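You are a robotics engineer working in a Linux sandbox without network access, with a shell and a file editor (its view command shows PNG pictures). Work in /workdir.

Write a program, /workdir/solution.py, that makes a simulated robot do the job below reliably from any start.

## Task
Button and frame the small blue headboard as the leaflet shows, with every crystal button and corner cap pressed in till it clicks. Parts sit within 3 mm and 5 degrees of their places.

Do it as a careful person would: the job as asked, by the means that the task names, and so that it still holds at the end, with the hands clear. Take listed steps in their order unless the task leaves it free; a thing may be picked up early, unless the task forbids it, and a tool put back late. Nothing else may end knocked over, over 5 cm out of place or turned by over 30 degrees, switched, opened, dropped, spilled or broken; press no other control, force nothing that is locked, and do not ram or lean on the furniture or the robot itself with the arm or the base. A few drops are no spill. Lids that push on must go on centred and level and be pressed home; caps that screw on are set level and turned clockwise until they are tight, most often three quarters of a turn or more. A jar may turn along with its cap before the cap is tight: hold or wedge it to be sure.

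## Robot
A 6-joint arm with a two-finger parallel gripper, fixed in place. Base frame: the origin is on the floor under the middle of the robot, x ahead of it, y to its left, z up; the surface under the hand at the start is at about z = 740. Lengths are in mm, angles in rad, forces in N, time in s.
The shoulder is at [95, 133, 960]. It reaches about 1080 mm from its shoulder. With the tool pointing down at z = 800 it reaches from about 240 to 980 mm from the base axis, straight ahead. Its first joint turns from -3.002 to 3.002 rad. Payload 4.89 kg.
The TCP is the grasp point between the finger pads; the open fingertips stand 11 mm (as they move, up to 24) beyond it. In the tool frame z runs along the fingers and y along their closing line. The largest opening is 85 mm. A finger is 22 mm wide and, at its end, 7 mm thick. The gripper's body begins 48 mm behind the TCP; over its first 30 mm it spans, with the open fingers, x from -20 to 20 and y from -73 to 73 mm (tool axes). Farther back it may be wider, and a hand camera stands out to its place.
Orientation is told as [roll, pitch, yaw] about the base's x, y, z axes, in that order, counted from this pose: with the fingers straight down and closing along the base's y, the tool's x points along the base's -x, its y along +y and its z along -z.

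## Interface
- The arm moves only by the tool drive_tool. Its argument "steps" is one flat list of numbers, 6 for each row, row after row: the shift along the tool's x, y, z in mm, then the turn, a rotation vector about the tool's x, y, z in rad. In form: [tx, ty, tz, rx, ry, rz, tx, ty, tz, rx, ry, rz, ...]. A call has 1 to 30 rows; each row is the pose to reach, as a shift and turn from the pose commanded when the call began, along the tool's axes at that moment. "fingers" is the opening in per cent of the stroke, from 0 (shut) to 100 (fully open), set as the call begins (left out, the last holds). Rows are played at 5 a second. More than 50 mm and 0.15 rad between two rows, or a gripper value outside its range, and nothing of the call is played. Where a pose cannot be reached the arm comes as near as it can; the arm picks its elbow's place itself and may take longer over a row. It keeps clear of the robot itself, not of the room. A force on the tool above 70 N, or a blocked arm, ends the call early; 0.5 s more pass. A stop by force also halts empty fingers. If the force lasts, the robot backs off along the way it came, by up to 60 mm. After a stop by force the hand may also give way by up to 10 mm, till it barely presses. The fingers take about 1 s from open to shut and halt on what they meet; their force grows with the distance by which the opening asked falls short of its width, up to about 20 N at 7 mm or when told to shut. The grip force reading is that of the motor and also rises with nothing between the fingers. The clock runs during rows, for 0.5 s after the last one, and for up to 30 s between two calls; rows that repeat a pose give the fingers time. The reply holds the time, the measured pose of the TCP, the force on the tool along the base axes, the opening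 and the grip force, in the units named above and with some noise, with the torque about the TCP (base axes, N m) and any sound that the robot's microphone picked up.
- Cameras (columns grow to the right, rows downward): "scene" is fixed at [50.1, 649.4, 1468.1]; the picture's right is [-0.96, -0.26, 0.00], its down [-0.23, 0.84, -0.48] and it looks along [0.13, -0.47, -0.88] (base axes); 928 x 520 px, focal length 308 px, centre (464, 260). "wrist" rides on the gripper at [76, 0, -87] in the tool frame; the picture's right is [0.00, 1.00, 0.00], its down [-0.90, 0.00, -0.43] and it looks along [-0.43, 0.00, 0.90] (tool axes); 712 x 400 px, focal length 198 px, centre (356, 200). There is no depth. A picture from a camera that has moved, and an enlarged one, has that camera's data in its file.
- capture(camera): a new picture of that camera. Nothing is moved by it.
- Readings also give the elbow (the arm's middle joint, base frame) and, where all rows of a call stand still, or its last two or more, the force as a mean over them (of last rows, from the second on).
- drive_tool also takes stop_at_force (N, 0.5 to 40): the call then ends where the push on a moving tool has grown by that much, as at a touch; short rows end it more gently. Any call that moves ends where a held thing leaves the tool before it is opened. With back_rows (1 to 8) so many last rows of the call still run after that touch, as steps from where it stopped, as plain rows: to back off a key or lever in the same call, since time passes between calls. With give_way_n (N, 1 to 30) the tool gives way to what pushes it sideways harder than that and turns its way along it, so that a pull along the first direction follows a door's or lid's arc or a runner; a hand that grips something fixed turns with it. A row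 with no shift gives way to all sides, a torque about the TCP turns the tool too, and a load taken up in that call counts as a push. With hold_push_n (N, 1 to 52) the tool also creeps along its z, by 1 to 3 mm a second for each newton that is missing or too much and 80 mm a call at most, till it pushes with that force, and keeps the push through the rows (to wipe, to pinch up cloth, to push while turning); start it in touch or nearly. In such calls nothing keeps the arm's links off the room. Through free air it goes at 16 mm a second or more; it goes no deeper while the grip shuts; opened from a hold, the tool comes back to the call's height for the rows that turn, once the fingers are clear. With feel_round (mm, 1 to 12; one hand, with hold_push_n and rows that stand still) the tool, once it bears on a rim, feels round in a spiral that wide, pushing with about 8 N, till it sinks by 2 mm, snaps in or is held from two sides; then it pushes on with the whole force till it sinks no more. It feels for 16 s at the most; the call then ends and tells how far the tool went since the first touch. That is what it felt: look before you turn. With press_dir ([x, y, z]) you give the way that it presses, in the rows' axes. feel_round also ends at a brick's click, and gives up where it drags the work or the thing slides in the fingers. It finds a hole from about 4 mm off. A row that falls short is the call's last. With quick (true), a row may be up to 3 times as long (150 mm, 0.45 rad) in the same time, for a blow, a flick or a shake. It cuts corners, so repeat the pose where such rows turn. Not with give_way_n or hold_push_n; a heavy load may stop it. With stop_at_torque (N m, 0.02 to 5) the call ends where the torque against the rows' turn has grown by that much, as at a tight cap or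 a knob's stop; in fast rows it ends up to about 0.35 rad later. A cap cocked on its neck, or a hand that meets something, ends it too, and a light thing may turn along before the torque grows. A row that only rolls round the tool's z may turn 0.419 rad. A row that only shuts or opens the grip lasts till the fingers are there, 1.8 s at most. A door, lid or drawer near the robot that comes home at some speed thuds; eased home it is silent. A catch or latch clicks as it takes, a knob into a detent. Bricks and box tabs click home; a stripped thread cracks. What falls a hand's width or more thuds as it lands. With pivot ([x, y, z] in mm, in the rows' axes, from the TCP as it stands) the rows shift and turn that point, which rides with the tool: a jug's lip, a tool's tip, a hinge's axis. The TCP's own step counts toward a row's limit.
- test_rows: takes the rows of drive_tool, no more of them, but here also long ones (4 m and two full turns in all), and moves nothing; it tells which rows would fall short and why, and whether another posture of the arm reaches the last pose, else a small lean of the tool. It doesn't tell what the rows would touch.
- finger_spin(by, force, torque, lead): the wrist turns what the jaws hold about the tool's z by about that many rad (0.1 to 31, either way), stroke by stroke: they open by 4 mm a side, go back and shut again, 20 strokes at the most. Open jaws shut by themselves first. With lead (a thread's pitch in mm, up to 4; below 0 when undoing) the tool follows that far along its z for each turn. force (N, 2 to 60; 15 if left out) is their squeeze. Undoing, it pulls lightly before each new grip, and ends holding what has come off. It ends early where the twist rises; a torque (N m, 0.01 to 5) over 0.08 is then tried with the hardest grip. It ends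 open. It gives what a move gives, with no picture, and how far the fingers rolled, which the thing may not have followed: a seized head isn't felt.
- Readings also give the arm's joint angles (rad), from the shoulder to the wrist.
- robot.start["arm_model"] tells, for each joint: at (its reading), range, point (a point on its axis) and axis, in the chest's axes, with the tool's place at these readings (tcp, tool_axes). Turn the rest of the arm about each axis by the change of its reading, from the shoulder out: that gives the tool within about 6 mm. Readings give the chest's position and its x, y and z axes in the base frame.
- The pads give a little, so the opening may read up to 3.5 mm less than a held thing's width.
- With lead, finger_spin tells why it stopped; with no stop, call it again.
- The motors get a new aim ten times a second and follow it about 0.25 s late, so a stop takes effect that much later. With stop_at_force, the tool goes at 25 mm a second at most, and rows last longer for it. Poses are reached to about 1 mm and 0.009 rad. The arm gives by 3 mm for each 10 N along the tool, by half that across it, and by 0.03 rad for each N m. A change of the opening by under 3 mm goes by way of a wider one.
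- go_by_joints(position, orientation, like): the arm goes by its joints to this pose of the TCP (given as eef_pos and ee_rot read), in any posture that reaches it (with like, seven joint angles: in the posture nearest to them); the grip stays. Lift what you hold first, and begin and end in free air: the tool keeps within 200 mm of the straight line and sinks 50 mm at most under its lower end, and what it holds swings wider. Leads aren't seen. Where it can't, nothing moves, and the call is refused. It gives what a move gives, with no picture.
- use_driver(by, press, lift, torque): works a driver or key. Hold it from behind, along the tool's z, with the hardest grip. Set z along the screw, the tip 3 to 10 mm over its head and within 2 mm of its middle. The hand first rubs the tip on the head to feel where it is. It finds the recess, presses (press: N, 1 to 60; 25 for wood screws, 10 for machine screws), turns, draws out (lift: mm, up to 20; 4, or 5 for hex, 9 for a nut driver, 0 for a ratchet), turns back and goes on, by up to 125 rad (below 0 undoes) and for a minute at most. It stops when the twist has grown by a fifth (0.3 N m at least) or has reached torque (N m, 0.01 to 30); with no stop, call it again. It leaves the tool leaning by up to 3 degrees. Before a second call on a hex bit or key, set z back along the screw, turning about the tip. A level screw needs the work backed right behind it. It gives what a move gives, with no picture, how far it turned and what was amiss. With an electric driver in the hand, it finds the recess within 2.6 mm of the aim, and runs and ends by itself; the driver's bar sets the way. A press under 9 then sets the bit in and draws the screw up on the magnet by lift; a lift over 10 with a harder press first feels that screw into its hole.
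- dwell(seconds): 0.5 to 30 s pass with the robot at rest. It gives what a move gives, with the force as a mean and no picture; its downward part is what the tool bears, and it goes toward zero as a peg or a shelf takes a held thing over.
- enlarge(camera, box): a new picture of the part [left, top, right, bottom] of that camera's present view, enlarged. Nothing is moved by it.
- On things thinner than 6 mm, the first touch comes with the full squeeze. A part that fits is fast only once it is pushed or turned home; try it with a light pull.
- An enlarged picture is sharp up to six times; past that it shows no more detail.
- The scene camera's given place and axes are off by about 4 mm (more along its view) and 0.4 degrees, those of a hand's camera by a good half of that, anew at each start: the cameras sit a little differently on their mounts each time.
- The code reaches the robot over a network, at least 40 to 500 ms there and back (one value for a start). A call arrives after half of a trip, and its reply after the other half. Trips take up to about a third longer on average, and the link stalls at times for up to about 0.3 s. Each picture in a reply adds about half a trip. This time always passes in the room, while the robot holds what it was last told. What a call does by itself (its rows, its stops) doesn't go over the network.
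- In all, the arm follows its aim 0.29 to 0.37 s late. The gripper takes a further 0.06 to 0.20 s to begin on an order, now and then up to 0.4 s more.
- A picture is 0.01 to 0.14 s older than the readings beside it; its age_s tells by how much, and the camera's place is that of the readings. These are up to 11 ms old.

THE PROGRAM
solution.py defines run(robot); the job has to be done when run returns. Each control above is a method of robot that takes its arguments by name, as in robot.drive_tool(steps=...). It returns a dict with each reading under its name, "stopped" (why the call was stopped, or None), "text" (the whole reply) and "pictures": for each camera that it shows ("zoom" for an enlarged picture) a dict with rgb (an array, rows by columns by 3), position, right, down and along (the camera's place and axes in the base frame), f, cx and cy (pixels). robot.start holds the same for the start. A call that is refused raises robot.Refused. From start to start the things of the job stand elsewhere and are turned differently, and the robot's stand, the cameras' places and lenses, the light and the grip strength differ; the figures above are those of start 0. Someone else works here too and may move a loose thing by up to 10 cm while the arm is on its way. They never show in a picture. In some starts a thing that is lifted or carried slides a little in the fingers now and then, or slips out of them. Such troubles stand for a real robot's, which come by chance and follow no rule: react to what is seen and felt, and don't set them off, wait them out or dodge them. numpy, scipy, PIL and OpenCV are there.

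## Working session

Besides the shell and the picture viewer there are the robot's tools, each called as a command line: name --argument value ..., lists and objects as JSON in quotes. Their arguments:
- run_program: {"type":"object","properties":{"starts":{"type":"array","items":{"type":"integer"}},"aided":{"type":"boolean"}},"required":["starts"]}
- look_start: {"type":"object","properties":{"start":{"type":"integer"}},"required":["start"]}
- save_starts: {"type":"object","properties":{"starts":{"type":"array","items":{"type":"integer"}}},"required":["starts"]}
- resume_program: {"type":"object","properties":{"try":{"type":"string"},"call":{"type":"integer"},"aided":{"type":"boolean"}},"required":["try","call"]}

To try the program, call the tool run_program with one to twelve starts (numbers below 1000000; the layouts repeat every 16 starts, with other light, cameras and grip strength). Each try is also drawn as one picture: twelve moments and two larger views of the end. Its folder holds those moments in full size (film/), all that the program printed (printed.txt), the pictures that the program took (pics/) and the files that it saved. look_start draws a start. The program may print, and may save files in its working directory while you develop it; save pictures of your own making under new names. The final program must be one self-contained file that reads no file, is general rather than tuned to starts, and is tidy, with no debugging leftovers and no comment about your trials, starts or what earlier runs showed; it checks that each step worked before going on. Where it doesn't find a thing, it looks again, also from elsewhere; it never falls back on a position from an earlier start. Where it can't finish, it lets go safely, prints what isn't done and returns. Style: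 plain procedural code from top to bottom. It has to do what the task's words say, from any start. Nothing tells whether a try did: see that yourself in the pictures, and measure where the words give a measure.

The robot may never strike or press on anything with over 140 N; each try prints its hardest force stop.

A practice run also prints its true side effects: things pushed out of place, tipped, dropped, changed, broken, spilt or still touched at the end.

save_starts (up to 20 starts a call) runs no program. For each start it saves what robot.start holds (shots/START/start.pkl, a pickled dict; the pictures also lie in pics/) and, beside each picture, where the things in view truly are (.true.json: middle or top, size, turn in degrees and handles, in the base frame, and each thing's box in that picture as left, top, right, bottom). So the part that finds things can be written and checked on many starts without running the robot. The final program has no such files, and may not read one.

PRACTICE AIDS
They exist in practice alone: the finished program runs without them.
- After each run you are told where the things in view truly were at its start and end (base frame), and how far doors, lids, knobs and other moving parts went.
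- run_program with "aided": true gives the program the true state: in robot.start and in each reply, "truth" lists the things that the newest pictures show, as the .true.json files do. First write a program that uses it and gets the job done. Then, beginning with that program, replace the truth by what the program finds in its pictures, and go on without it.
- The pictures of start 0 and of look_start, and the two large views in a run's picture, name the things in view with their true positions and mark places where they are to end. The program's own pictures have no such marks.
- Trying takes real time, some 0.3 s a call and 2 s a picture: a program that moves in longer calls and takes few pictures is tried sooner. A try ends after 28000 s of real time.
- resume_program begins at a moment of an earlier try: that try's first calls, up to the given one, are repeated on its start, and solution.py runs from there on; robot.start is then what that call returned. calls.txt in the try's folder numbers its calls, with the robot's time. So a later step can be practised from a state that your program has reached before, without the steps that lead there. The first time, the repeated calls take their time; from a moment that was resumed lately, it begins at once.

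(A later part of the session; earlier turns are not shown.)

```bash
cd /workdir && ls && wc -l src/*.py && cat mk.sh && cat ev.py && cat q12.py
```

```text
ba.py
before.png
before.py
bl.py
br.py
br2.py
bs.py
build.sh
cal3.npy
data.py
dev.py
ed2.py
ed3.py
ed4.py
ends.png
ends.py
ev.py
final_v1.py
h0.pkl
h1.pkl
lg.py
lib0.py
mk.sh
mon.txt
o.png
o0
o1
o2
o2.png
p.out
pics
q1.py
q10.py
q11.py
q12.py
q13.py
q14.py
q2.py
q3.py
q4.py
q5.py
q6.py
q7.py
q8.py
q9.py
runs
sheet.py
shots
solution.py
src
src_bak1
src_bak2
start0
sub.py
surv.py
t1.py
t2.py
t3.py
t4.py
t5.py
t6.py
t7.py
t8.py
tidy1.py
two.png
unused.py
viz.py
   221 src/a_core.py
   140 src/b_board.py
   163 src/c_edges.py
   338 src/d_scan.py
   183 src/e_room.py
   104 src/f_look.py
   178 src/g_grasp.py
   393 src/h_act.py
    42 src/x_collect.py
    12 src/x_drop.py
    51 src/x_exp1.py
    83 src/x_exp2.py
    15 src/x_exp3.py
    10 src/x_r1.py
    27 src/x_r2.py
    24 src/x_r3.py
    11 src/x_r4.py
    10 src/x_r5.py
    22 src/x_r6.py
    15 src/x_resume.py
    55 src/z_dev.py
  2097 total
#!/bin/bash
cd /workdir
if [ "$1" = final ]; then cat src/[a-h]_*.py | grep -v '#DBG' > solution.py; else cat src/[a-h]_*.py src/z_dev.py $1 > solution.py; fi
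python3 -c "import ast;ast.parse(open('solution.py').read())"
import pickle, glob, numpy as np, dev, importlib.util, os
from types import SimpleNamespace
def module(path='/workdir/solution.py'):
    sp=importlib.util.spec_from_file_location('sol',path); s=importlib.util.module_from_spec(sp); sp.loader.exec_module(s)
    s.record=lambda *a,**k: None
    return s
def events(d,s,kinds=None):
    class U(pickle.Unpickler):
        def persistent_load(self,p):
            return getattr(s,p[1]) if p[0]=='shape' else SimpleNamespace(n=p[1],truth=p[2])
    f=open(d+'/events.pkl','rb')
    while True:
        try: e=U(f).load()
        except EOFError: return
        if kinds and e['kind'] not in kinds: continue
        e=SimpleNamespace(**e); e.dir=d; e.w.robot=SimpleNamespace(n=e.n)
        e.truth={}
        for v in e.views:
            for t in v.truth or []: e.truth[(t['name'],tuple(np.round(t['centre'])))]=t
        e.truth=list(e.truth.values())
        yield e
import functools
OFFSETS={"014":450,"015":450,"016":450,"017":450,"023":510}
@functools.cache
def files(d):
    calls=[int(l.split()[0]) for l in open(d+'/calls.txt') if l.split()[-1] in ('enlarge','capture')]
    fs=sorted([f for f in glob.glob(d+'/pics/*.png') if not os.path.basename(f).startswith('000_')],key=lambda f:int(os.path.basename(f).split('_')[0]))
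    calls=calls[len(calls)-len(fs):]; k=[int(l.split()[0]) for l in open(d+"/calls.txt")]
    if os.path.basename(d)[:3] in OFFSETS: calls=[c-OFFSETS[os.path.basename(d)[:3]] for c in calls]
    return dict(zip(calls,fs))
def views(e,s):
    out=[]
    for v in e.views:
        f=files(e.dir)[v.n]
        x=s.remounted(s.as_view(dev.load(f)),e.w.mount_error); x.file=f; x.n=v.n; out.append(x)
    return out
import ev, viz, numpy as np, cv2
np.set_printoptions(precision=1,suppress=True)
s=ev.module(); rows=[]
for e in list(ev.events('runs/023_start107',s,['look'])):
    V=ev.views(e,s); w=e.w
    t=min(e.truth,key=lambda t:np.linalg.norm(np.array(t['centre'])-[472,553,755])); c=np.array(t['centre'])
    fits=[s.best_shift(V,s.BUTTON,c+7*R[:,2],R,s.lattice(0.7,((1,0,0),3),((0,1,0),3)),0.9) for R in [s.tipped(np.radians(t['tilt']),a) for a in np.arange(64)*np.pi/32]]
    f=s.best_first(fits)[0]; m0=f.match; f=s.refine(V,f,np.eye(3),f.R.T[:2],(0.9,0.5))
    print(e.n,t['tilt'],round(m0,2),round(f.match,2),(s._tc(f)-c),s.looks_right(w,V,f),f.glitter)
    rows.append(np.hstack([viz.overlay(s,v,f,220,1.3) for v in V]))
cv2.imwrite('o.png',np.vstack(rows)[...,::-1])
```

```bash
cd /workdir && cat src/d_scan.py
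```

```text
def rolled(roll, azimuth, pitch=0.0):
    return tipped(pitch, azimuth) @ turn([roll, 0.0, 0.0])


def rail_sides(half):
    return [straight_edge((-half, y, z), (half, y, z), UP * z, (0, y, 0), 0.0, 12.0)
            for y in (-14, 14) for z in (-12, 11)]


def rail_shape(name, length, lap):
    """Lap is the height of the top faces of its two thin ends, from the rail's middle."""
    half, neck, step, x, y = length / 2, length / 2 - 28, 12 - 2 * lap, *np.eye(3)[:2]
    edges = rail_sides(neck)
    edges += [straight_edge((3 - neck, at, 12.3), (neck - 3, at, 12.3), UP, UP, 0.3, 14.0) for at in (-8, -6, 6, 8)]
    for end in (-1, 1):
        for at, z, face in ((half, lap, UP), (half, lap - 12, -UP), (neck, step, UP * step)):
            edges.append(straight_edge((at * end, -14, z), (at * end, 14, z), face, x * end, 0.3, 3.0))
        for z, up in ((lap, 1), (lap - 12, -1)):
            edges.append(round_edge(np.array([(half - 14) * end, 0, z]), 4.6, (0, up), (0, up), 3.0, 16))
            edges += [straight_edge((neck * end, at, z), (half * end, at, z), UP * up, y * at, 0.3) for at in (-14, 14)]
        for at, low, high in ((half, lap - 12, lap), (neck, 0, step)):
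            edges += [straight_edge((at * end, side, low), (at * end, side, high), x * end, y * side, 0.3, 3.0)
                      for side in (-14, 14)]
    return SimpleNamespace(name=name, edges=np.vstack(edges), brim=None, drums=None,
                           radius=half, width=28.0, foot=12.0, lap=lap)


def drawn_shape(radius, *edges):
    return SimpleNamespace(edges=np.vstack(edges), brim=None, drums=None, radius=radius)


def outline(corners, spacing=8.0):
    return np.vstack([straight_edge(start, end, UP, UP, 1.0, spacing) for start, end in zip(corners, corners[1:])])


LONG_RAIL, SHORT_RAIL = rail_shape("long rail", 340, 0.0), rail_shape("short rail", 250, 12.0)
BAR = drawn_shape(90, *rail_sides(90))
HOLDER_HALF = np.array([111.0, 82.0, 15.0])
HOLDER_HOLES = np.array([(x, y, 15) for x in (-58, 0, 58) for y in (-55, 55)]
                        + [(x, 0, 15) for x in (-87, -29, 29, 87)])
HOLDER = drawn_shape(120, outline(HOLDER_HALF * [(-1, -1, 1), (1, -1, 1), (1, 1, 1), (-1, 1, 1), (-1, -1, 1)]),
                     *[round_edge(hole, 3.5, (0, 1), (0, 1), 2.0, 10) for hole in HOLDER_HOLES])
LEAFLET_CORNERS = np.array([(-211, 150, 260), (-211, 0, 0), (211, 0, 0), (211, 150, 260)], float)
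LEAFLET = drawn_shape(211, outline(LEAFLET_CORNERS))
LEAFLET_FOOT = drawn_shape(211, outline(LEAFLET_CORNERS[1:3] * 0.7))


# ---------------------------------------------------------------- finding things

def views_of(views, place, most=4):
    """The views that show a place, the nearest first."""
    showing = [view for view in views if in_picture(view, project(view, place), 12)]
    return sorted(showing, key=lambda view: np.linalg.norm(view.position - place))[:most]


def peaks(score, least, apart):
    """Rows and columns of the local maxima of a map, the highest first."""
    rows, columns = np.nonzero((score >= cv2.dilate(score, np.ones((apart, apart)))) & (score > least))
    order = np.argsort(-score[rows, columns])
    return rows[order], columns[order]


def hole_view(view, z):
    """A view straight down, at a pixel per mm, of how much each place looks like a dark round hole."""
    flat = SimpleNamespace(position=view.position, axes=np.diag([1.0, -1.0, -1.0]), f=view.position[2] - z,
                           centre=np.array([500.0, 500.0]))
    ground = on_level(flat, np.dstack(np.meshgrid(np.arange(1000), np.arange(1000))), z)
    pixels = project(view, ground)
    light = np.log(sample(cv2.GaussianBlur(view.rgb.mean(2), (0, 0), 0.7), pixels) + 20)
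    ring = cv2.circle(np.zeros((17, 17), np.uint8), (8, 8), 8, 1)
    flat.rgb = np.clip(cv2.erode(light, ring) - cv2.GaussianBlur(light, (0, 0), 1.5), 0, 0.8)
    flat.rgb[~in_picture(view, pixels, 8)] = np.nan
    return flat


def find_holes(w, views):
    """Places of the dark round holes on which the views agree."""
    flats = [hole_view(view, w.table + 20) for view in views]
    holes, levels = [], w.table + np.arange(6.0, 75.0)[:, None]
    for flat in flats:
        rows, columns = peaks(np.nan_to_num(flat.rgb), 0.3, 9)
        for pixel in list(zip(columns, rows))[:80]:
            ray = on_level(flat, np.array([pixel]), levels)
            seen = np.array([sample(other.rgb, project(other, ray)) for other in flats])
            agreed = np.nansum(seen, 0) / np.maximum(np.isfinite(seen).sum(0), 2.0)
            agreed = np.convolve(agreed, np.hanning(9) / 4, "same")
            holes.append((agreed.max(), ray[agreed.argmax()]))
    places = []
    for agreed, place in sorted(holes, key=lambda hole: -hole[0]):
        if agreed > 0.22 and all(np.linalg.norm(place - other) > 9 for other in places):
            places.append(place)
    return np.array(places).reshape(-1, 3)


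def rail_guesses(w, views, shapes, middle, yaw, others):
    """The likeliest rough poses of a rail near a line: any way up, on the table or propped on something."""
    across, start, fits = heading(yaw + np.pi / 2), np.r_[middle[:2], w.table + 13], []
    solids = furniture(w) + solids_of(others)
    for pitches, heights in (([0], [0]), (np.arange(-4, 5) * 0.05, np.arange(4, 52, 4))):
        shifts = np.vstack([lattice(2.0, (across, 10)) + UP * height for height in heights])
        bar = max([best_shift(views, BAR, start, rolled(0, yaw + swing, pitch), shifts, 1.2)
                   for swing in np.arange(-8, 9) * 0.01 for pitch in pitches], key=lambda bar: bar.evidence)
        centre, shifts = np.r_[start[:2], bar.centre[2]], lattice(1.6, (bar.R[:, 0], 6), (across, 13))
        taken = np.any([distance_to(piece, centre + shifts) < 5 for piece in solids], 0)
        for shape in shapes if not taken.all() else []:
            for R in [bar.R @ rolled(roll, 0) for roll in np.arange(4) * np.pi / 2]:
                fits.append(max([best_shift(views, shape, centre + R[:, 0] * along, R, shifts[~taken], 1.0)
                                 for along in np.arange(-100, 101, 20)], key=lambda fit: fit.evidence))
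    return sorted(fits, key=lambda fit: -fit.evidence)[:5]


def fit_rail(w, views, guesses, others):
    """The best pose of a rail, or None; it is taken to lie flat on the table unless something props it."""
    fits, solids = [], furniture(w) + solids_of(others)
    for guess in guesses:
        fit = refine(views, guess, np.eye(3), guess.R.T * [[6], [1], [1]], (2.0, 1.0, 0.5))
        points = fit.centre + fit.shape.edges[:, :3] @ fit.R.T
        propped = points[:, 2].min() > w.table - 5 and min(distance_to(piece, points).min() for piece in solids) < 8
        fit.evidence *= 0.78 if propped else 0.5
        R = rolled(np.round(np.arctan2(*fit.R[2, 1:]) / np.pi * 2) * np.pi / 2, bearing(fit.R[:, 0]))
        flat = best_shift(views, fit.shape, np.r_[fit.centre[:2], w.table + depth_below(fit.shape, R[:, 2])], R,
                          lattice(1.2, (R[:, 0], 4), (np.cross(UP, R[:, 0]), 4)), 1.0)
        fits.append(fit)
        if min(distance_to(piece, flat.centre) for piece in solids) > 5:
            fits.append(refine(views, flat, np.eye(3)[:2], [UP], (1.6, 0.8, 0.4, 0.2)))
    fit = max(fits, key=lambda fit: fit.evidence, default=None)
    return SimpleNamespace(**vars(fit), colour=None) if fit and fit.match > 0.5 else None


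def find_rails(w, views):
    """The loose rails: cream bars on the table, each borne out by its edges."""
    grid = np.dstack(np.meshgrid(*[np.arange(low, high, 4.0) for low, high in zip(w.table_low, w.table_high)]))
    places = on_board(w.board, grid)
    cream, count = np.zeros(grid.shape[:2], np.float32), 1e-3
    for view in views:
        pixels = project(view, places)
        hue = hues(sample(cv2.GaussianBlur(view.rgb, (0, 0), 1.5), pixels)) - w.table_hue
        likeness = np.clip(1.6 - np.linalg.norm((hue - [-0.15, -0.08]) / [0.11, 0.2], axis=-1), 0, 1)
        cream, count = cream + likeness * in_picture(view, pixels), count + in_picture(view, pixels)
    cream = (cream / count).astype(np.float32)
    for piece in leaflet_solids(w) if w.leaflet else []:
        cream[distance_to(piece, places) < 25] = 0
    offsets, angles = lattice(4.0, ((0, 1, 0), 27), ((1, 0, 0), 27)).reshape(55, 55, 3), np.arange(72) * np.pi / 72
    kernels = [(np.abs(offsets @ heading(angle)) < 105) * np.exp(-(offsets @ heading(angle + np.pi / 2) / 12) ** 2)
               for angle in angles]
    known, rails = [part for part in w.fixed if not part.shape.drums], []
    for _ in range(9):
        for piece in solids_of(known + rails):
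            cream[distance_to(piece, places * [1, 1, 0] + UP * piece.centre[2]) < 3] = 0
        scores = np.array([cv2.filter2D(cream, -1, kernel / kernel.sum(), borderType=cv2.BORDER_CONSTANT)
                           for kernel in kernels])
        angle, row, column = np.unravel_index(scores.argmax(), scores.shape)
        if scores.max() < 0.25 or len(known + rails) == 4:
            break
        middle, yaw = places[row, column], w.board[3] + angles[angle]
        near = list({id(view): view for along in (-130, 0, 130)
                     for view in views_of(views, middle + heading(yaw) * along, 3)}.values())
        fit = fit_rail(w, near, rail_guesses(w, near, (LONG_RAIL, SHORT_RAIL), middle, yaw, rails), rails)
        note('  bar', grid[row, column], round(scores.max(), 2), fit and (fit.shape.name, round(fit.match, 2))) #DBG
        if fit and all(np.linalg.norm(fit.centre - rail.centre) > 20 for rail in known + rails):
            rails.append(fit)
        cream[distance_to(solid(middle, rolled(0, yaw), (105, 12, 1)), places) < 1] = 0
    return rails


def find_holder(w, views):
    """The wooden block with ten holes, or None."""
    holes, fits = find_holes(w, views), []
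    holes = holes[np.abs(holes[:, 2] - w.table - 30) < 6]
    apart = np.linalg.norm(holes[:, None] - holes, axis=-1)
    for start, end in holes[np.argwhere(np.triu(np.abs(apart - 58) < 2.5))]:
        R = turn(UP * bearing(end - start))
        fits += [best_shift(views, HOLDER, np.r_[(start - R @ hole)[:2], w.table + 15], R, np.zeros((1, 3)), 2.0)
                 for hole in HOLDER_HOLES]
    fits = [refine(views, fit, np.eye(3), [UP], (2.4, 1.2, 0.6)) for fit in best_first(fits)[:3]]
    return max([fit for fit in fits if fit.match > 0.35], key=lambda fit: fit.match, default=None)


def find_leaflet(w, views):
    """The leaflet that leans behind the headboard, or None: first its foot, then its two sides."""
    feet = []
    for yaw in w.board[3] + np.arange(-0.4, 0.4, 0.012):
        for u in (-120, 0, 120):
            feet.append(best_shift(views, LEAFLET_FOOT, on_board(w.board, (u, 250), -SOCKET_HEIGHT), turn(UP * yaw),
                                   lattice(1.5, (heading(w.board[3] + np.pi / 2), 66)), 1.2))
    fits = [best_shift(views, LEAFLET, foot.centre, foot.R, lattice(2.0, (foot.R[:, 0], 90)), 2.0)
            for foot in best_first(feet)[:20]]
    fit = refine(views, max(fits, key=lambda fit: fit.match), np.eye(3)[:2], [UP], (2.4, 1.2))
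    return fit if fit.match > 0.3 else None


def round_candidates(views, places, searched):
    """The places of a grid at which something like a button or cap shows, the likeliest first."""
    poses = [(CAP, np.eye(3)), (BUTTON, np.eye(3)), (BUTTON, tipped(np.pi, 0))]
    poses += [(CAP, tipped(1.57, azimuth)) for azimuth in np.arange(4) * np.pi / 2]
    poses += [(BUTTON, tipped(tilt, azimuth)) for tilt in (0.87, 1.57, 2.3) for azimuth in np.arange(10) * np.pi / 5]
    patch = lattice(3.5, ((1, 0, 0), 2), ((0, 1, 0), 2))
    patch = patch[np.linalg.norm(patch, axis=1) < 8] + UP * 15
    score = np.zeros(searched.shape, np.float32)
    tiles = np.arange(len(score))[:, None] // 32 * 1000 + np.arange(score.shape[1]) // 32
    for tile in np.unique(tiles[searched]):
        cells = searched & (tiles == tile)
        near = views_of(views, places[cells].mean(0), 3)
        glitter = [np.log(sample(view.rgb, project(view, places[cells][:, None] + patch)) + 15).std(1).mean(1)
                   for view in near]
        cells[cells] = np.mean(glitter, 0) > 0.09 if near else False
        for shape, R in poses if cells.any() else []:
            middle = places[cells].mean(0)
            centre = middle + UP * depth_below(shape, R[:, 2])
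            found, whole = edge_scores(near, shape, centre, R, places[cells] - middle, 1.2)
            score[cells] = np.maximum(score[cells], found / (whole + 25 * len(near)))
    return places[peaks(score, 0.2, 9)]


def hues(colours):
    """How much greener than red, and greener than blue, colours are."""
    logs = np.log(colours + 8)
    return np.stack([logs[..., 1] - logs[..., 0], logs[..., 1] - logs[..., 2]], -1)


def colour_of(w, views, fit):
    """'amber' or 'clear' by a button's crystal; None where too little of the crystal shows."""
    out = heading(np.arange(12) * np.pi / 6)
    points = fit.centre + np.vstack([out * 5 + UP * 5.9, out * 12 + UP * 3.9]) @ fit.R.T
    normals = unit(np.vstack([out * 0.13 + UP, out * 0.8 + UP])) @ fit.R.T
    colours = np.vstack([sample(view.rgb, project(view, points))[normals @ unit(view.position - fit.centre) > 0.25]
                         for view in views])
    if len(colours) < 5:
        return None
    return "amber" if np.percentile(hues(colours)[:, 1], 40) - w.table_hue[1] > 0.17 else "clear"


def looks_right(w, views, fit):
    """Whether a fitted part glitters, is neither table nor cloth, and if it is a cap, is golden and not a socket."""
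    points = fit.centre + lattice(fit.shape.radius / 6, (fit.R[:, 0], 3), (fit.R[:, 1], 3), (fit.R[:, 2], 1))
    colours = np.array([sample(view.rgb, project(view, points)) for view in views])
    light, hue = np.log(colours.mean(2) + 15), hues(colours) - w.table_hue
    glitter = np.median(np.abs(light - np.median(light, 1, keepdims=True)), 1).mean()
    table, cloth = np.all(np.abs(hue) < [0.07, 0.13], -1).mean(), np.mean(hue @ [1, -1] > 0.35)
    fit.glitter, fit.blue = glitter, cloth #DBG
    if glitter < 0.035 or table > 0.62 or cloth > 0.22:
        return False
    from_sockets = np.linalg.norm(board_place(w, fit.centre) - SOCKETS, axis=1).min()
    return fit.shape is BUTTON or glitter > 0.1 and np.median(hue[..., 1]) > 0.22 and from_sockets > 7


def fit_round(views, shape, place, floors):
    """The best pose of a button or cap that rests near a place on one of the given levels."""
    shifts = lattice(1.4, ((1, 0, 0), 7), ((0, 1, 0), 7))
    shifts = shifts[np.linalg.norm(shifts, axis=1) < 10]
    steady = np.radians((0, 50, 90, 180) if shape is BUTTON else (0, 90, 180))
    fits = []
    for tilt in np.r_[steady, np.radians((20, 36, 70, 110, 130, 155) if shape is BUTTON else (155,))]:
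        count = max(1, int((32 if shape is BUTTON else 18) * np.sin(tilt)))
        for R in [tipped(tilt, azimuth) for azimuth in np.arange(count) * 2 * np.pi / count]:
            fits += [best_shift(views, shape, np.r_[place[:2], floor + depth_below(shape, R[:, 2])], R, shifts, 0.9)
                     for floor in floors]
    fits.sort(key=lambda fit: -fit.evidence)
    if fits[0].match < 0.22:
        return fits[0]
    shifts, leaders = lattice(0.7, ((1, 0, 0), 2), ((0, 1, 0), 2), (UP, 1)), []
    for fit in best_first([best_shift(views, shape, fit.centre, fit.R, shifts, 0.4) for fit in fits[:30]]):
        if len(leaders) < 3 and all(fit.R[:, 2] @ other.R[:, 2] < 0.88 for other in leaders):
            leaders.append(fit)
    leaders = [refine(views, fit, np.eye(3), fit.R.T[:2] if shape is BUTTON or fit.R[2, 2] < -0.5 else [UP], (0.9, 0.5))
               for fit in leaders]
    level = [fit for fit in fits if abs(fit.R[2, 2]) > 0.99]
    leaders += [refine(views, fit, np.eye(3), [], (1.0, 0.5)) for fit in level[:2]]

    def merit(fit):
        afloat = np.abs(fit.centre[2] - depth_below(shape, fit.R[:, 2]) - np.array(floors)).min()
        askew = np.abs(steady - tilt_of(fit.R)).min()
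        fallen_cap = shape is CAP and fit.R[2, 2] < 0.9
        return fit.evidence * (1 - 0.04 * np.clip(afloat - 1.5, 0, 8) - 0.12 * min(askew / 0.08, 1) - 0.2 * fallen_cap)

    return max(leaders, key=merit)


def find_round_parts(w, views, places, searched, most):
    """The loose buttons and caps that rest on the searched places of a grid."""
    solids = furniture(w) + solids_of([part for part in w.loose if not part.shape.drums])
    places = np.dstack([places[..., :2], floor_under(w, places, solids)])
    found = []
    for place in round_candidates(views, places, searched)[:most]:
        near = views_of(views, place, 3)
        if not near or any(np.linalg.norm((place - part.centre)[:2]) < 11 and part.match > 0.5 for part in found):
            continue
        floors = np.unique(floor_under(w, place + lattice(9, ((1, 0, 0), 1), ((0, 1, 0), 1)), solids).round())[:2]
        for shape in (BUTTON, CAP):
            fit = fit_round(near, shape, place, floors)
            buried = min(distance_to(piece, fit.centre) for piece in solids) < 3
            if fit.match > (0.3 if shape is BUTTON else 0.4) and not buried and looks_right(w, near, fit):
                fit.colour = colour_of(w, near, fit) if shape is BUTTON else None
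                found.append(fit)
    parts = []
    for fit in best_first(found):
        if all(np.linalg.norm(fit.centre - part.centre) > 0.78 * (fit.shape.radius + part.shape.radius)
               for part in parts + [part for part in w.fixed if part.shape.drums]):
            parts.append(fit)
    return parts


def odd_places(w, views, places, searched):
    """Small spots of the open table that lack its colour though no listed thing is there, the plainest first."""
    solids, places = furniture(w) + leaflet_solids(w) + solids_of(w.loose), places + UP * 12
    odd, count = np.zeros(searched.shape, np.float32), np.zeros(searched.shape, np.float32)
    for view in views:
        shown = searched & in_picture(view, project(view, places))
        if shown.any():
            pixels = project(view, places[shown])
            sights = on_level(view, pixels[:, None], w.table + np.r_[0:48:9, 120, 190, 255][:, None])
            open_table = np.min([distance_to(piece, sights).min(1) for piece in solids], 0) > 4
            colours = sample(cv2.GaussianBlur(view.rgb, (0, 0), 1.5), pixels)
            odd[shown] += open_table & np.any(np.abs(hues(colours) - w.table_hue) > [0.07, 0.13], -1)
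            count[shown] += open_table
    share = odd / np.maximum(count, 1)
    score = cv2.GaussianBlur(share, (0, 0), 3) - 2 * cv2.GaussianBlur(share, (0, 0), 16)
    w.odd_map = score #DBG
    return list(places[peaks(score, 0.13, 25)])


def find_table(w, views):
    """The table's hue and its extent along the headboard's axes, as far as the views show it."""
    grid = np.dstack(np.meshgrid(np.arange(-700.0, 700, 5), np.arange(-400.0, 500, 5)))
    places = on_board(w.board, grid, -SOCKET_HEIGHT)
    seen = np.full((len(views),) + grid.shape, np.nan)
    for hue, view in zip(seen, views):
        pixels = project(view, places)
        colours = sample(cv2.GaussianBlur(view.rgb, (0, 0), 2), pixels)
        shown = in_picture(view, pixels) & (colours.max(2) < 245)
        hue[shown] = hues(colours)[shown]
    w.table_hue = np.nanmedian(seen[:, np.abs(grid[..., 1]) < 220], (0, 1))
    green = np.any(np.all(np.abs(seen - w.table_hue - [0.02, 0]) < [0.075, 0.13], -1), 0).astype(np.uint8)
    _, labels, sizes, _ = cv2.connectedComponentsWithStats(cv2.morphologyEx(green, cv2.MORPH_OPEN, np.ones((3, 3))))
    top = grid[sizes[labels, cv2.CC_STAT_AREA] * (labels > 0) > 1500]
    w.table_low, w.table_high = np.percentile(top, 0.5, axis=0), np.percentile(top, 99.5, axis=0)
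```

```bash
cd /workdir && cat src/h_act.py
```

```text
# ---------------------------------------------------------------- picking and laying down

def touch(w, p, R, force, step=3.0):
    """Go straight towards a pose till the tool meets the given force."""
    move(w, p, R, step, rest=0, stop_at_force=force)


def sink(w, p, R, force):
    """Lower the tool to a pose; where it meets a push, go on from where that has shifted it as long as it gains."""
    touch(w, p, R, force, 2.5)
    for _ in range(4):
        level = w.p[2]
        if not (w.reply["stopped"] and holding(w)) or level < p[2] + 3:
            return
        touch(w, np.r_[w.p[:2], p[2]], w.R, 1.5 * force, 2.5)
        note('    sink', (level - p[2]).round(1), (w.p - p).round(1), w.force) #DBG
        if w.p[2] > level - 1:
            return


def holding(w):
    """Whether the part is still between the fingers."""
    if w.held and (w.opening < w.held.width - 6 or "left the tool" in (w.reply["stopped"] or "")):
        note('SLIPPED', w.held.shape.name, w.p.round(), w.opening, w.reply['stopped']) #DBG
        w.held, w.lost = None, True
        w.slips.append(np.r_[w.p[:2], w.table + 25])
    return w.held is not None


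def held_part(w):
    return SimpleNamespace(shape=w.held.shape, colour=w.held.colour, centre=w.p + w.R @ w.held.offset, R=w.R @ w.held.R,
                           match=0.6, checked=False)


def let_go(w):
    """Open the fingers a little and draw the hand back."""
    set_fingers(w, max(w.opening, 20) + 9)
    w.held = None
    move(w, w.p - w.R[:, 2] * 32 + UP * 8, step=10)


def pick(w, part, grasp):
    """Take a part and lift it. Tells whether it is in the fingers."""
    p, R = grasp.p, grasp.R
    if not travel(w, p - R[:, 2] * 50, R, grasp.opening):
        return False
    settle(w, p - R[:, 2] * 50, R)
    view = photo(w, part.centre, 5 if part.shape.drums else 3)
    slides = [R[:, 1], unit(np.cross(R[:, 1], view.position - part.centre))]
    seen = refine([view], part, slides if part.shape.drums else slides[:1], [], (1.0, 0.5, 0.25))
    note('  hover', round(seen.match, 2), ((seen.centre - part.centre) @ R).round(1)) #DBG
    record('hover', w, part=part, views=[view]) #DBG
    if seen.match < 0.25:
        return False
    shift = np.clip(seen.centre - part.centre, -2.5, 2.5) * [1, 1, 0]
    p, part.centre = p + shift, part.centre + shift
    settle(w, p - R[:, 2] * 24, R)
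    touch(w, p, R, 4, 4.0)
    if not w.reply["stopped"]:
        settle(w, p, R)
    note('  down', ((w.p - p) @ R).round(1), w.force, bool(w.reply['stopped'])) #DBG
    if np.linalg.norm(w.p - p) < 4:
        set_fingers(w, 0)
        note('  grip', w.opening, w.force) #DBG
        if w.opening > 9:
            w.held = held_by(part, w.p, w.R)
            w.held.offset[1] = 0.0
            w.held.width = w.opening
            w.held.square = not grasp.rough and abs(w.opening - part.shape.width) < 2
            w.loose = [other for other in w.loose if other is not part]
            move(w, w.p + UP * np.clip(w.table + 57 + part.shape.foot - part.centre[2], 25, 55), step=12)
            return holding(w)
        set_fingers(w, grasp.opening)
    move(w, p - R[:, 2] * 50, R, step=12)
    return False


def lay_down(w):
    """Lay the held part on a free place of the table."""
    for _ in range(3):
        plan = plan_laying(w, w.held)
        if not plan:
            break
        note('  lay', board_place(w, plan.p).round(), 'tilt', np.degrees(tilt_of(plan.orientation)).round(), 'lean', np.degrees(np.arccos(-plan.R[2,2])).round(), 'drop', plan.drop.round(1)) #DBG
        there = travel(w, plan.p + UP * 50, plan.R)
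        if there and holding(w):
            settle(w, plan.p + UP * 14, plan.R, 12)
        if there and holding(w):
            touch(w, plan.p, plan.R, 2.5, 2.0)
        if not holding(w):
            return
        if there:
            part = held_part(w)
            note('  laid', (w.p - plan.p).round(1), w.force, bool(w.reply['stopped'])) #DBG
            let_go(w)
            w.loose.append(part)
            return
        note_miss(w, plan.p)
    raise Trouble("there is no free place to lay a part down")


# ---------------------------------------------------------------- fitting a part

def check_hold(w, job):
    """See how a round part sits in the fingers. Tells whether it was made out, and is of the right colour.
    One picture says little of depth, so the part is taken to have slid only downwards unless that fits far worse."""
    part = held_part(w)
    views = [photo(w, part.centre - UP * 8, 4)]
    x, y, z = w.R.T
    fit = best_shift(views, part.shape, part.centre, part.R, lattice(0.6, (UP, 12), (y, 3)), 0.5)
    fit = refine(views, fit, [UP, y], [], (0.6, 0.3, 0.15))
    centre, shifts = part.centre + y * (y @ (fit.centre - part.centre)), lattice(0.8, (x, 9), (z, 9))
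    pitched = best_first([best_shift(views, part.shape, centre, turn(y * pitch) @ part.R, shifts, 0.5)
                          for pitch in np.arange(-7, 8) * 0.07])
    turned = best_first([refine(views, other, w.R.T, [y], (0.6, 0.3, 0.15)) for other in pitched[:3]])[0]
    note('  hold?', round(fit.match, 2), round(turned.match, 2)) if turned.match > 1.1 * fit.match else None #DBG
    fit = turned if turned.match > 1.18 * fit.match else fit
    record('hold', w, part=part, views=views, job=job) #DBG
    report_hold(w, part, fit, views[0], job) #DBG
    if fit.match < 0.35:
        return False
    w.held.offset, w.held.R = (fit.centre - w.p) @ w.R * [1, 0, 1], w.R.T @ fit.R
    if part.shape is BUTTON:
        w.held.colour = colour_of(w, views, fit) or w.held.colour
    return w.held.colour == job.colour


def insert(w, job):
    """Carry the held part to its place and lower it in. Tells whether it went in."""
    for nudge in job.nudges:
        plan = plan_placing(w, w.held, job, all_solids(w))
        if not plan:
            return False
        p, R = tool_for(w.held, job.centre, plan.orientation)
        if not (travel(w, p + UP * (job.entry + 20), R) and holding(w)):
            return False
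        if job.shape.drums:
            if not check_hold(w, job):
                return False
            plan = plan_placing(w, w.held, job, all_solids(w))
            if not plan:
                return False
        p, R = tool_for(w.held, job.centre + job.R[:, :2] @ nudge, plan.orientation)
        if Rotation.from_matrix(w.R.T @ R).magnitude() > 0.2:
            travel(w, p + UP * (job.entry + 20), R)
        settle(w, p + UP * (job.entry + 4), R, 10)
        if holding(w):
            sink(w, p + UP * plan.stop, R, 5 if job.shape.drums else 7)
        if not holding(w):
            return False
        height = held_part(w).centre[2] - job.centre[2]
        note('  insert', nudge, 'height', height.round(1), 'stop', plan.stop, w.force, bool(w.reply['stopped']), w.clicked, 'lean', np.degrees(np.arccos(-R[2,2])).round()) #DBG
        if height < (job.entry - 5 if job.shape.drums else plan.stop + 6):
            return True
        move(w, w.p + UP * (job.entry + 10 - height), step=6)
        if not holding(w):
            return False
    return False


def press_home(w, job):
    """Look whether the part stands in its place, and press it with the shut fingers. Tells whether it is home."""
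    top = job.centre + UP * job.top
    pose = pose_above(w, lambda R: top + UP * 45 - R[:, 2] * tip_reach(0), top, bearing(-w.R[:, 0]), 20)
    if not (pose and travel(w, *pose, opening=0)):
        return False
    R = pose[1]
    if job.shape.drums:
        view = photo(w, job.centre, 5)
        fit = best_shift([view], job.shape, job.centre + UP * 5, job.R, lattice(0.8, (UP, 8), (R[:, 1], 2)), 0.6)
        fit = refine([view], fit, [UP, R[:, 1]], [], (0.5, 0.25))
        record('seated', w, job=job, views=[view]) #DBG
        note('  seated', round(fit.match, 2), (fit.centre - job.centre).round(1)) #DBG
        if fit.match < 0.25:
            return False
    p = top - R[:, 2] * tip_reach(0)
    for force in (14, 26, 36) if job.shape.drums else (8, 16):
        settle(w, p + UP * 16, R)
        touch(w, p - UP * 14, R, force, 2.5)
        height, pressed = w.p[2] - p[2], bool(w.reply["stopped"])
        note('  press', force, 'height', height.round(1), w.force, pressed, w.clicked) #DBG
        there = pressed and height > -3.5
        if not there or height < 2.5 and (w.clicked or not job.shape.drums):
            break
    move(w, p + UP * 45, R, step=15)
    return there and height < (2.5 if w.clicked or not job.shape.drums else 1.3)


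def suits(part, job):
    return part.shape is job.shape and part.colour in (job.colour, None)


def next_part(w, job, doubt):
    """The listed part that is most likely to do; in doubt also one whose colour was only seen from afar."""
    def rank(part):
        return 2.0 * (part.colour != job.colour) + 0.1 * tilt_of(part.R) + 0.25 * misses_at(w, part.centre) - part.match

    parts = [part for part in w.loose if suits(part, job) or doubt and part.shape is job.shape and not part.checked]
    return min(parts, key=rank, default=None)


def in_the_way(w, part, job):
    """The loose part that keeps the hand from the best grasp of another one, or None."""
    grasp = plan_grasp(w, part, standing_solids(w), job)
    others = [other for other in w.loose if other is not part and misses_at(w, other.centre) < 3]
    if not (grasp and others):
        return None
    rooms = [clearance(w, grasp.p[None], grasp.R[None], grasp.opening, solids_of([other]))[0] for other in others]
    return others[np.argmin(rooms)] if min(rooms) < 1.5 else None


def on_the_place(w, job):
    """A loose part that lies where the job's part is to go, or None."""
    span = job.centre + np.linspace(-1, 1, 15)[:, None] * job.R[:, 0] * job.shape.radius
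    for part in w.loose:
        if part.centre[2] > w.table + 25 and min(distance_to(piece, span).min() for piece in solids_of([part])) < 22:
            return part


def has_fallen_in(part, job):
    """Whether a loose part stands upright in the job's socket or on its dowels."""
    ends = [thing.centre + thing.R[:, 0] * np.array([[-1], [1]]) * (0 if job.shape.drums else job.shape.radius - 14)
            for thing in (part, job)]
    apart = np.linalg.norm((ends[0][:, None] - ends[1])[..., :2], axis=-1).min(1).max()
    return apart < 4 and part.R[2, 2] > 0.95 and ends[0][:, 2].max() < job.centre[2] + job.entry - 4


def push_out(w, part, stroke):
    """Slide a part along with the shut fingers."""
    note_miss(w, part.centre, stroke.R)
    if not travel(w, stroke.start + UP * 50, stroke.R, 0):
        return
    settle(w, stroke.start + UP * 34, stroke.R)
    touch(w, stroke.start, stroke.R, 4, 4.0)
    note('  push', board_place(w, stroke.start).round(), board_place(w, stroke.goal).round(), (w.p - stroke.start).round(1), bool(w.reply['stopped'])) #DBG
    if not w.reply["stopped"]:
        touch(w, stroke.goal, stroke.R, 7, 4.0)
        note('  pushed', (w.p - stroke.goal).round(1), bool(w.reply['stopped'])) #DBG
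        way = unit(stroke.goal - stroke.start)
        part.centre = part.centre + way * max(0, (w.p - part.centre) @ way + part.shape.radius + 10)
        move(w, w.p - way * 4, stroke.R)
    move(w, w.p + UP * 50, stroke.R, step=12)


def drag_out(w, part):
    """Draw a rail sideways, away from what lies against it, with the shut fingers pressed on its top."""
    note_miss(w, part.centre)
    solids, across = all_solids(w, part), unit(np.cross(UP, part.R[:, 0]))
    line = part.centre + np.linspace(-1, 1, 25)[:, None] * part.R[:, 0] * part.shape.radius

    def room_towards(way):
        places = np.vstack([line + way * 15, line + way * 30])
        return np.min([distance_to(piece, places) for piece in solids], 0).clip(0, 30).sum()

    way = max((across, -across), key=room_towards)
    top = part.centre + UP * depth_below(part.shape, part.R[:, 2]) - way * 3
    pose = pose_above(w, lambda R: top + UP * 45 - R[:, 2] * tip_reach(0), top, bearing(part.R[:, 0]), 20)
    if not (pose and travel(w, *pose, opening=0)):
        return
    p, R = pose
    settle(w, p - UP * 33, R)
    touch(w, p - UP * 55, R, 4, 2.5)
    note('  drag', board_place(w, top).round(), (w.p - p).round(1), w.force) #DBG
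    if w.reply["stopped"]:
        move(w, w.p + way * 24, R, step=2, rest=0, hold_push_n=5)
        note('  dragged', (w.p - p).round(1), w.force, w.reply['stopped']) #DBG
        part.centre = part.centre + way * 18
    move(w, w.p + UP * 45, R, step=12)


def move_aside(w, part):
    """Put a part elsewhere on the table; where there is no sure grasp, slide it into the open or grip it anyhow."""
    solids, misses = all_solids(w, part), misses_at(w, part.centre)
    grasp = plan_grasp(w, part, solids) or plan_grasp(w, part, solids, rough=True)
    slide = not grasp or grasp.rough != (misses % 3 == 2)
    stroke = plan_push(w, part) if part.shape.drums and slide else None
    if stroke:
        push_out(w, part, stroke)
    elif not (grasp or part.shape.drums):
        drag_out(w, part)
    elif grasp and pick(w, part, grasp):
        lay_down(w)
    else:
        note_miss(w, part.centre, grasp and grasp.R)


def fit_part(w, job):
    """Find a part for a place and fit it there, whatever way it lies."""
    surveys, w.clicked = w.surveys, False
    for _ in range(60):
        part = next_part(w, job, w.surveys > surveys)
        if part is None and not w.lost and w.hints and job.shape.drums:
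            note(' hint') #DBG
            look_around(w, w.hints[0])
            note_miss(w, w.hints.pop(0))
            continue
        if w.lost or part is None:
            if w.surveys > surveys + (4 if part is None else 8):
                break
            w.lost = False
            survey(w)
            continue
        stray = on_the_place(w, job)
        part = look_closely(w, stray or part)
        if part is None or not (stray or suits(part, job)):
            continue
        if not suits(part, job):
            move_aside(w, part)
            continue
        if has_fallen_in(part, job) and misses_at(w, part.centre) % 2 == 0:
            note('  fallen in') #DBG
            w.loose = [other for other in w.loose if other is not part]
            if press_home(w, job):
                return
            note_miss(w, part.centre)
            w.loose.append(part)
            continue
        grasp = plan_grasp(w, part, all_solids(w, part), job if part.colour == job.colour else None)
        report_grasp(w, part, grasp) #DBG
        if grasp is None:
            other = in_the_way(w, part, job)
            other = look_closely(w, other) if other else part
            if other:
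                move_aside(w, other)
            continue
        if not pick(w, part, grasp):
            note_miss(w, part.centre, grasp.R)
            w.lost = w.lost or not part.shape.drums
            continue
        w.clicked = False
        inserted = grasp.direct and w.held.square and insert(w, job)
        if inserted:
            let_go(w)
        elif holding(w):
            lay_down(w)
            continue
        # A button or cap that slipped on the way in may still have landed in its place.
        w.lost = not ((inserted or job.shape.drums and part.colour == job.colour) and press_home(w, job))
        if not w.lost:
            return
    raise Trouble(f"no {job.name} could be fitted")


# ---------------------------------------------------------------- the job

# The leaflet's steps in their order: the part, its colour, its place and turn on the headboard, its height above the
# table, how far its top stands above that, and how far above home it meets its socket or dowel.
STEPS = ([(BUTTON, "amber", seat, 0, 34.5, 6.5, 14) for seat in AMBER_SEATS]
         + [(BUTTON, "clear", seat, 0, 34.5, 6.5, 14) for seat in CLEAR_SEATS]
         + [(LONG_RAIL, None, (0, v), 0, 24, 12, 34) for v in (111, -111)]
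         + [(SHORT_RAIL, None, (u, 0), np.pi / 2, 24, 12, 22) for u in (-156, 156)]
         + [(CAP, None, dowel, 0, 44.5, 8.5, 10) for dowel in DOWELS])


def name_of(shape, colour):
    return f"{colour} {shape.name}" if colour else shape.name


def make_job(w, shape, colour, place, yaw, height, top, entry):
    """A step in the base frame, with the small shifts to try where the part does not go in at once."""
    ring = [(0, 0), (0, 0)] + [tuple(1.8 * heading(angle)[:2]) for angle in np.arange(5) * 2 * np.pi / 5]
    line = [(along, 0) for along in (0, 1.3, -1.3, 2.8, -2.8, 4.5, -4.5)]
    return SimpleNamespace(name=name_of(shape, colour), shape=shape, colour=colour,
                           centre=on_board(w.board, place, height - SOCKET_HEIGHT), R=turn(UP * (w.board[3] + yaw)),
                           top=top, entry=entry, nudges=ring if shape.drums else line)


def withdraw(w):
    """Set down whatever is still held, and take the open hand up and away from the work."""
    if holding(w):
        touch(w, np.r_[w.p[:2], w.table + 20], w.R, 3)
        let_go(w)
    if w.board is not None:
        travel(w, on_board(w.board, (0, -130), 230), hand(w.board[3] + np.pi / 2), 85)


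def run(robot):
    w = begin(robot)
    try:
        find_board(w)
        survey(w)
        for step in STEPS:
            note('JOB', len(w.fixed), name_of(*step[:2]), w.reply['clock']) #DBG
            job = make_job(w, *step)
            fit_part(w, job)
            w.fixed.append(job)
        print("The headboard is buttoned and framed.")
    except (Trouble, robot.Refused) as trouble:
        left = Counter(name_of(*step[:2]) for step in STEPS[len(w.fixed):])
        print(f"Not finished: {trouble}. Still to fit:", ", ".join(f"{count} x {name}" for name, count in left.items()))
    withdraw(w)
```

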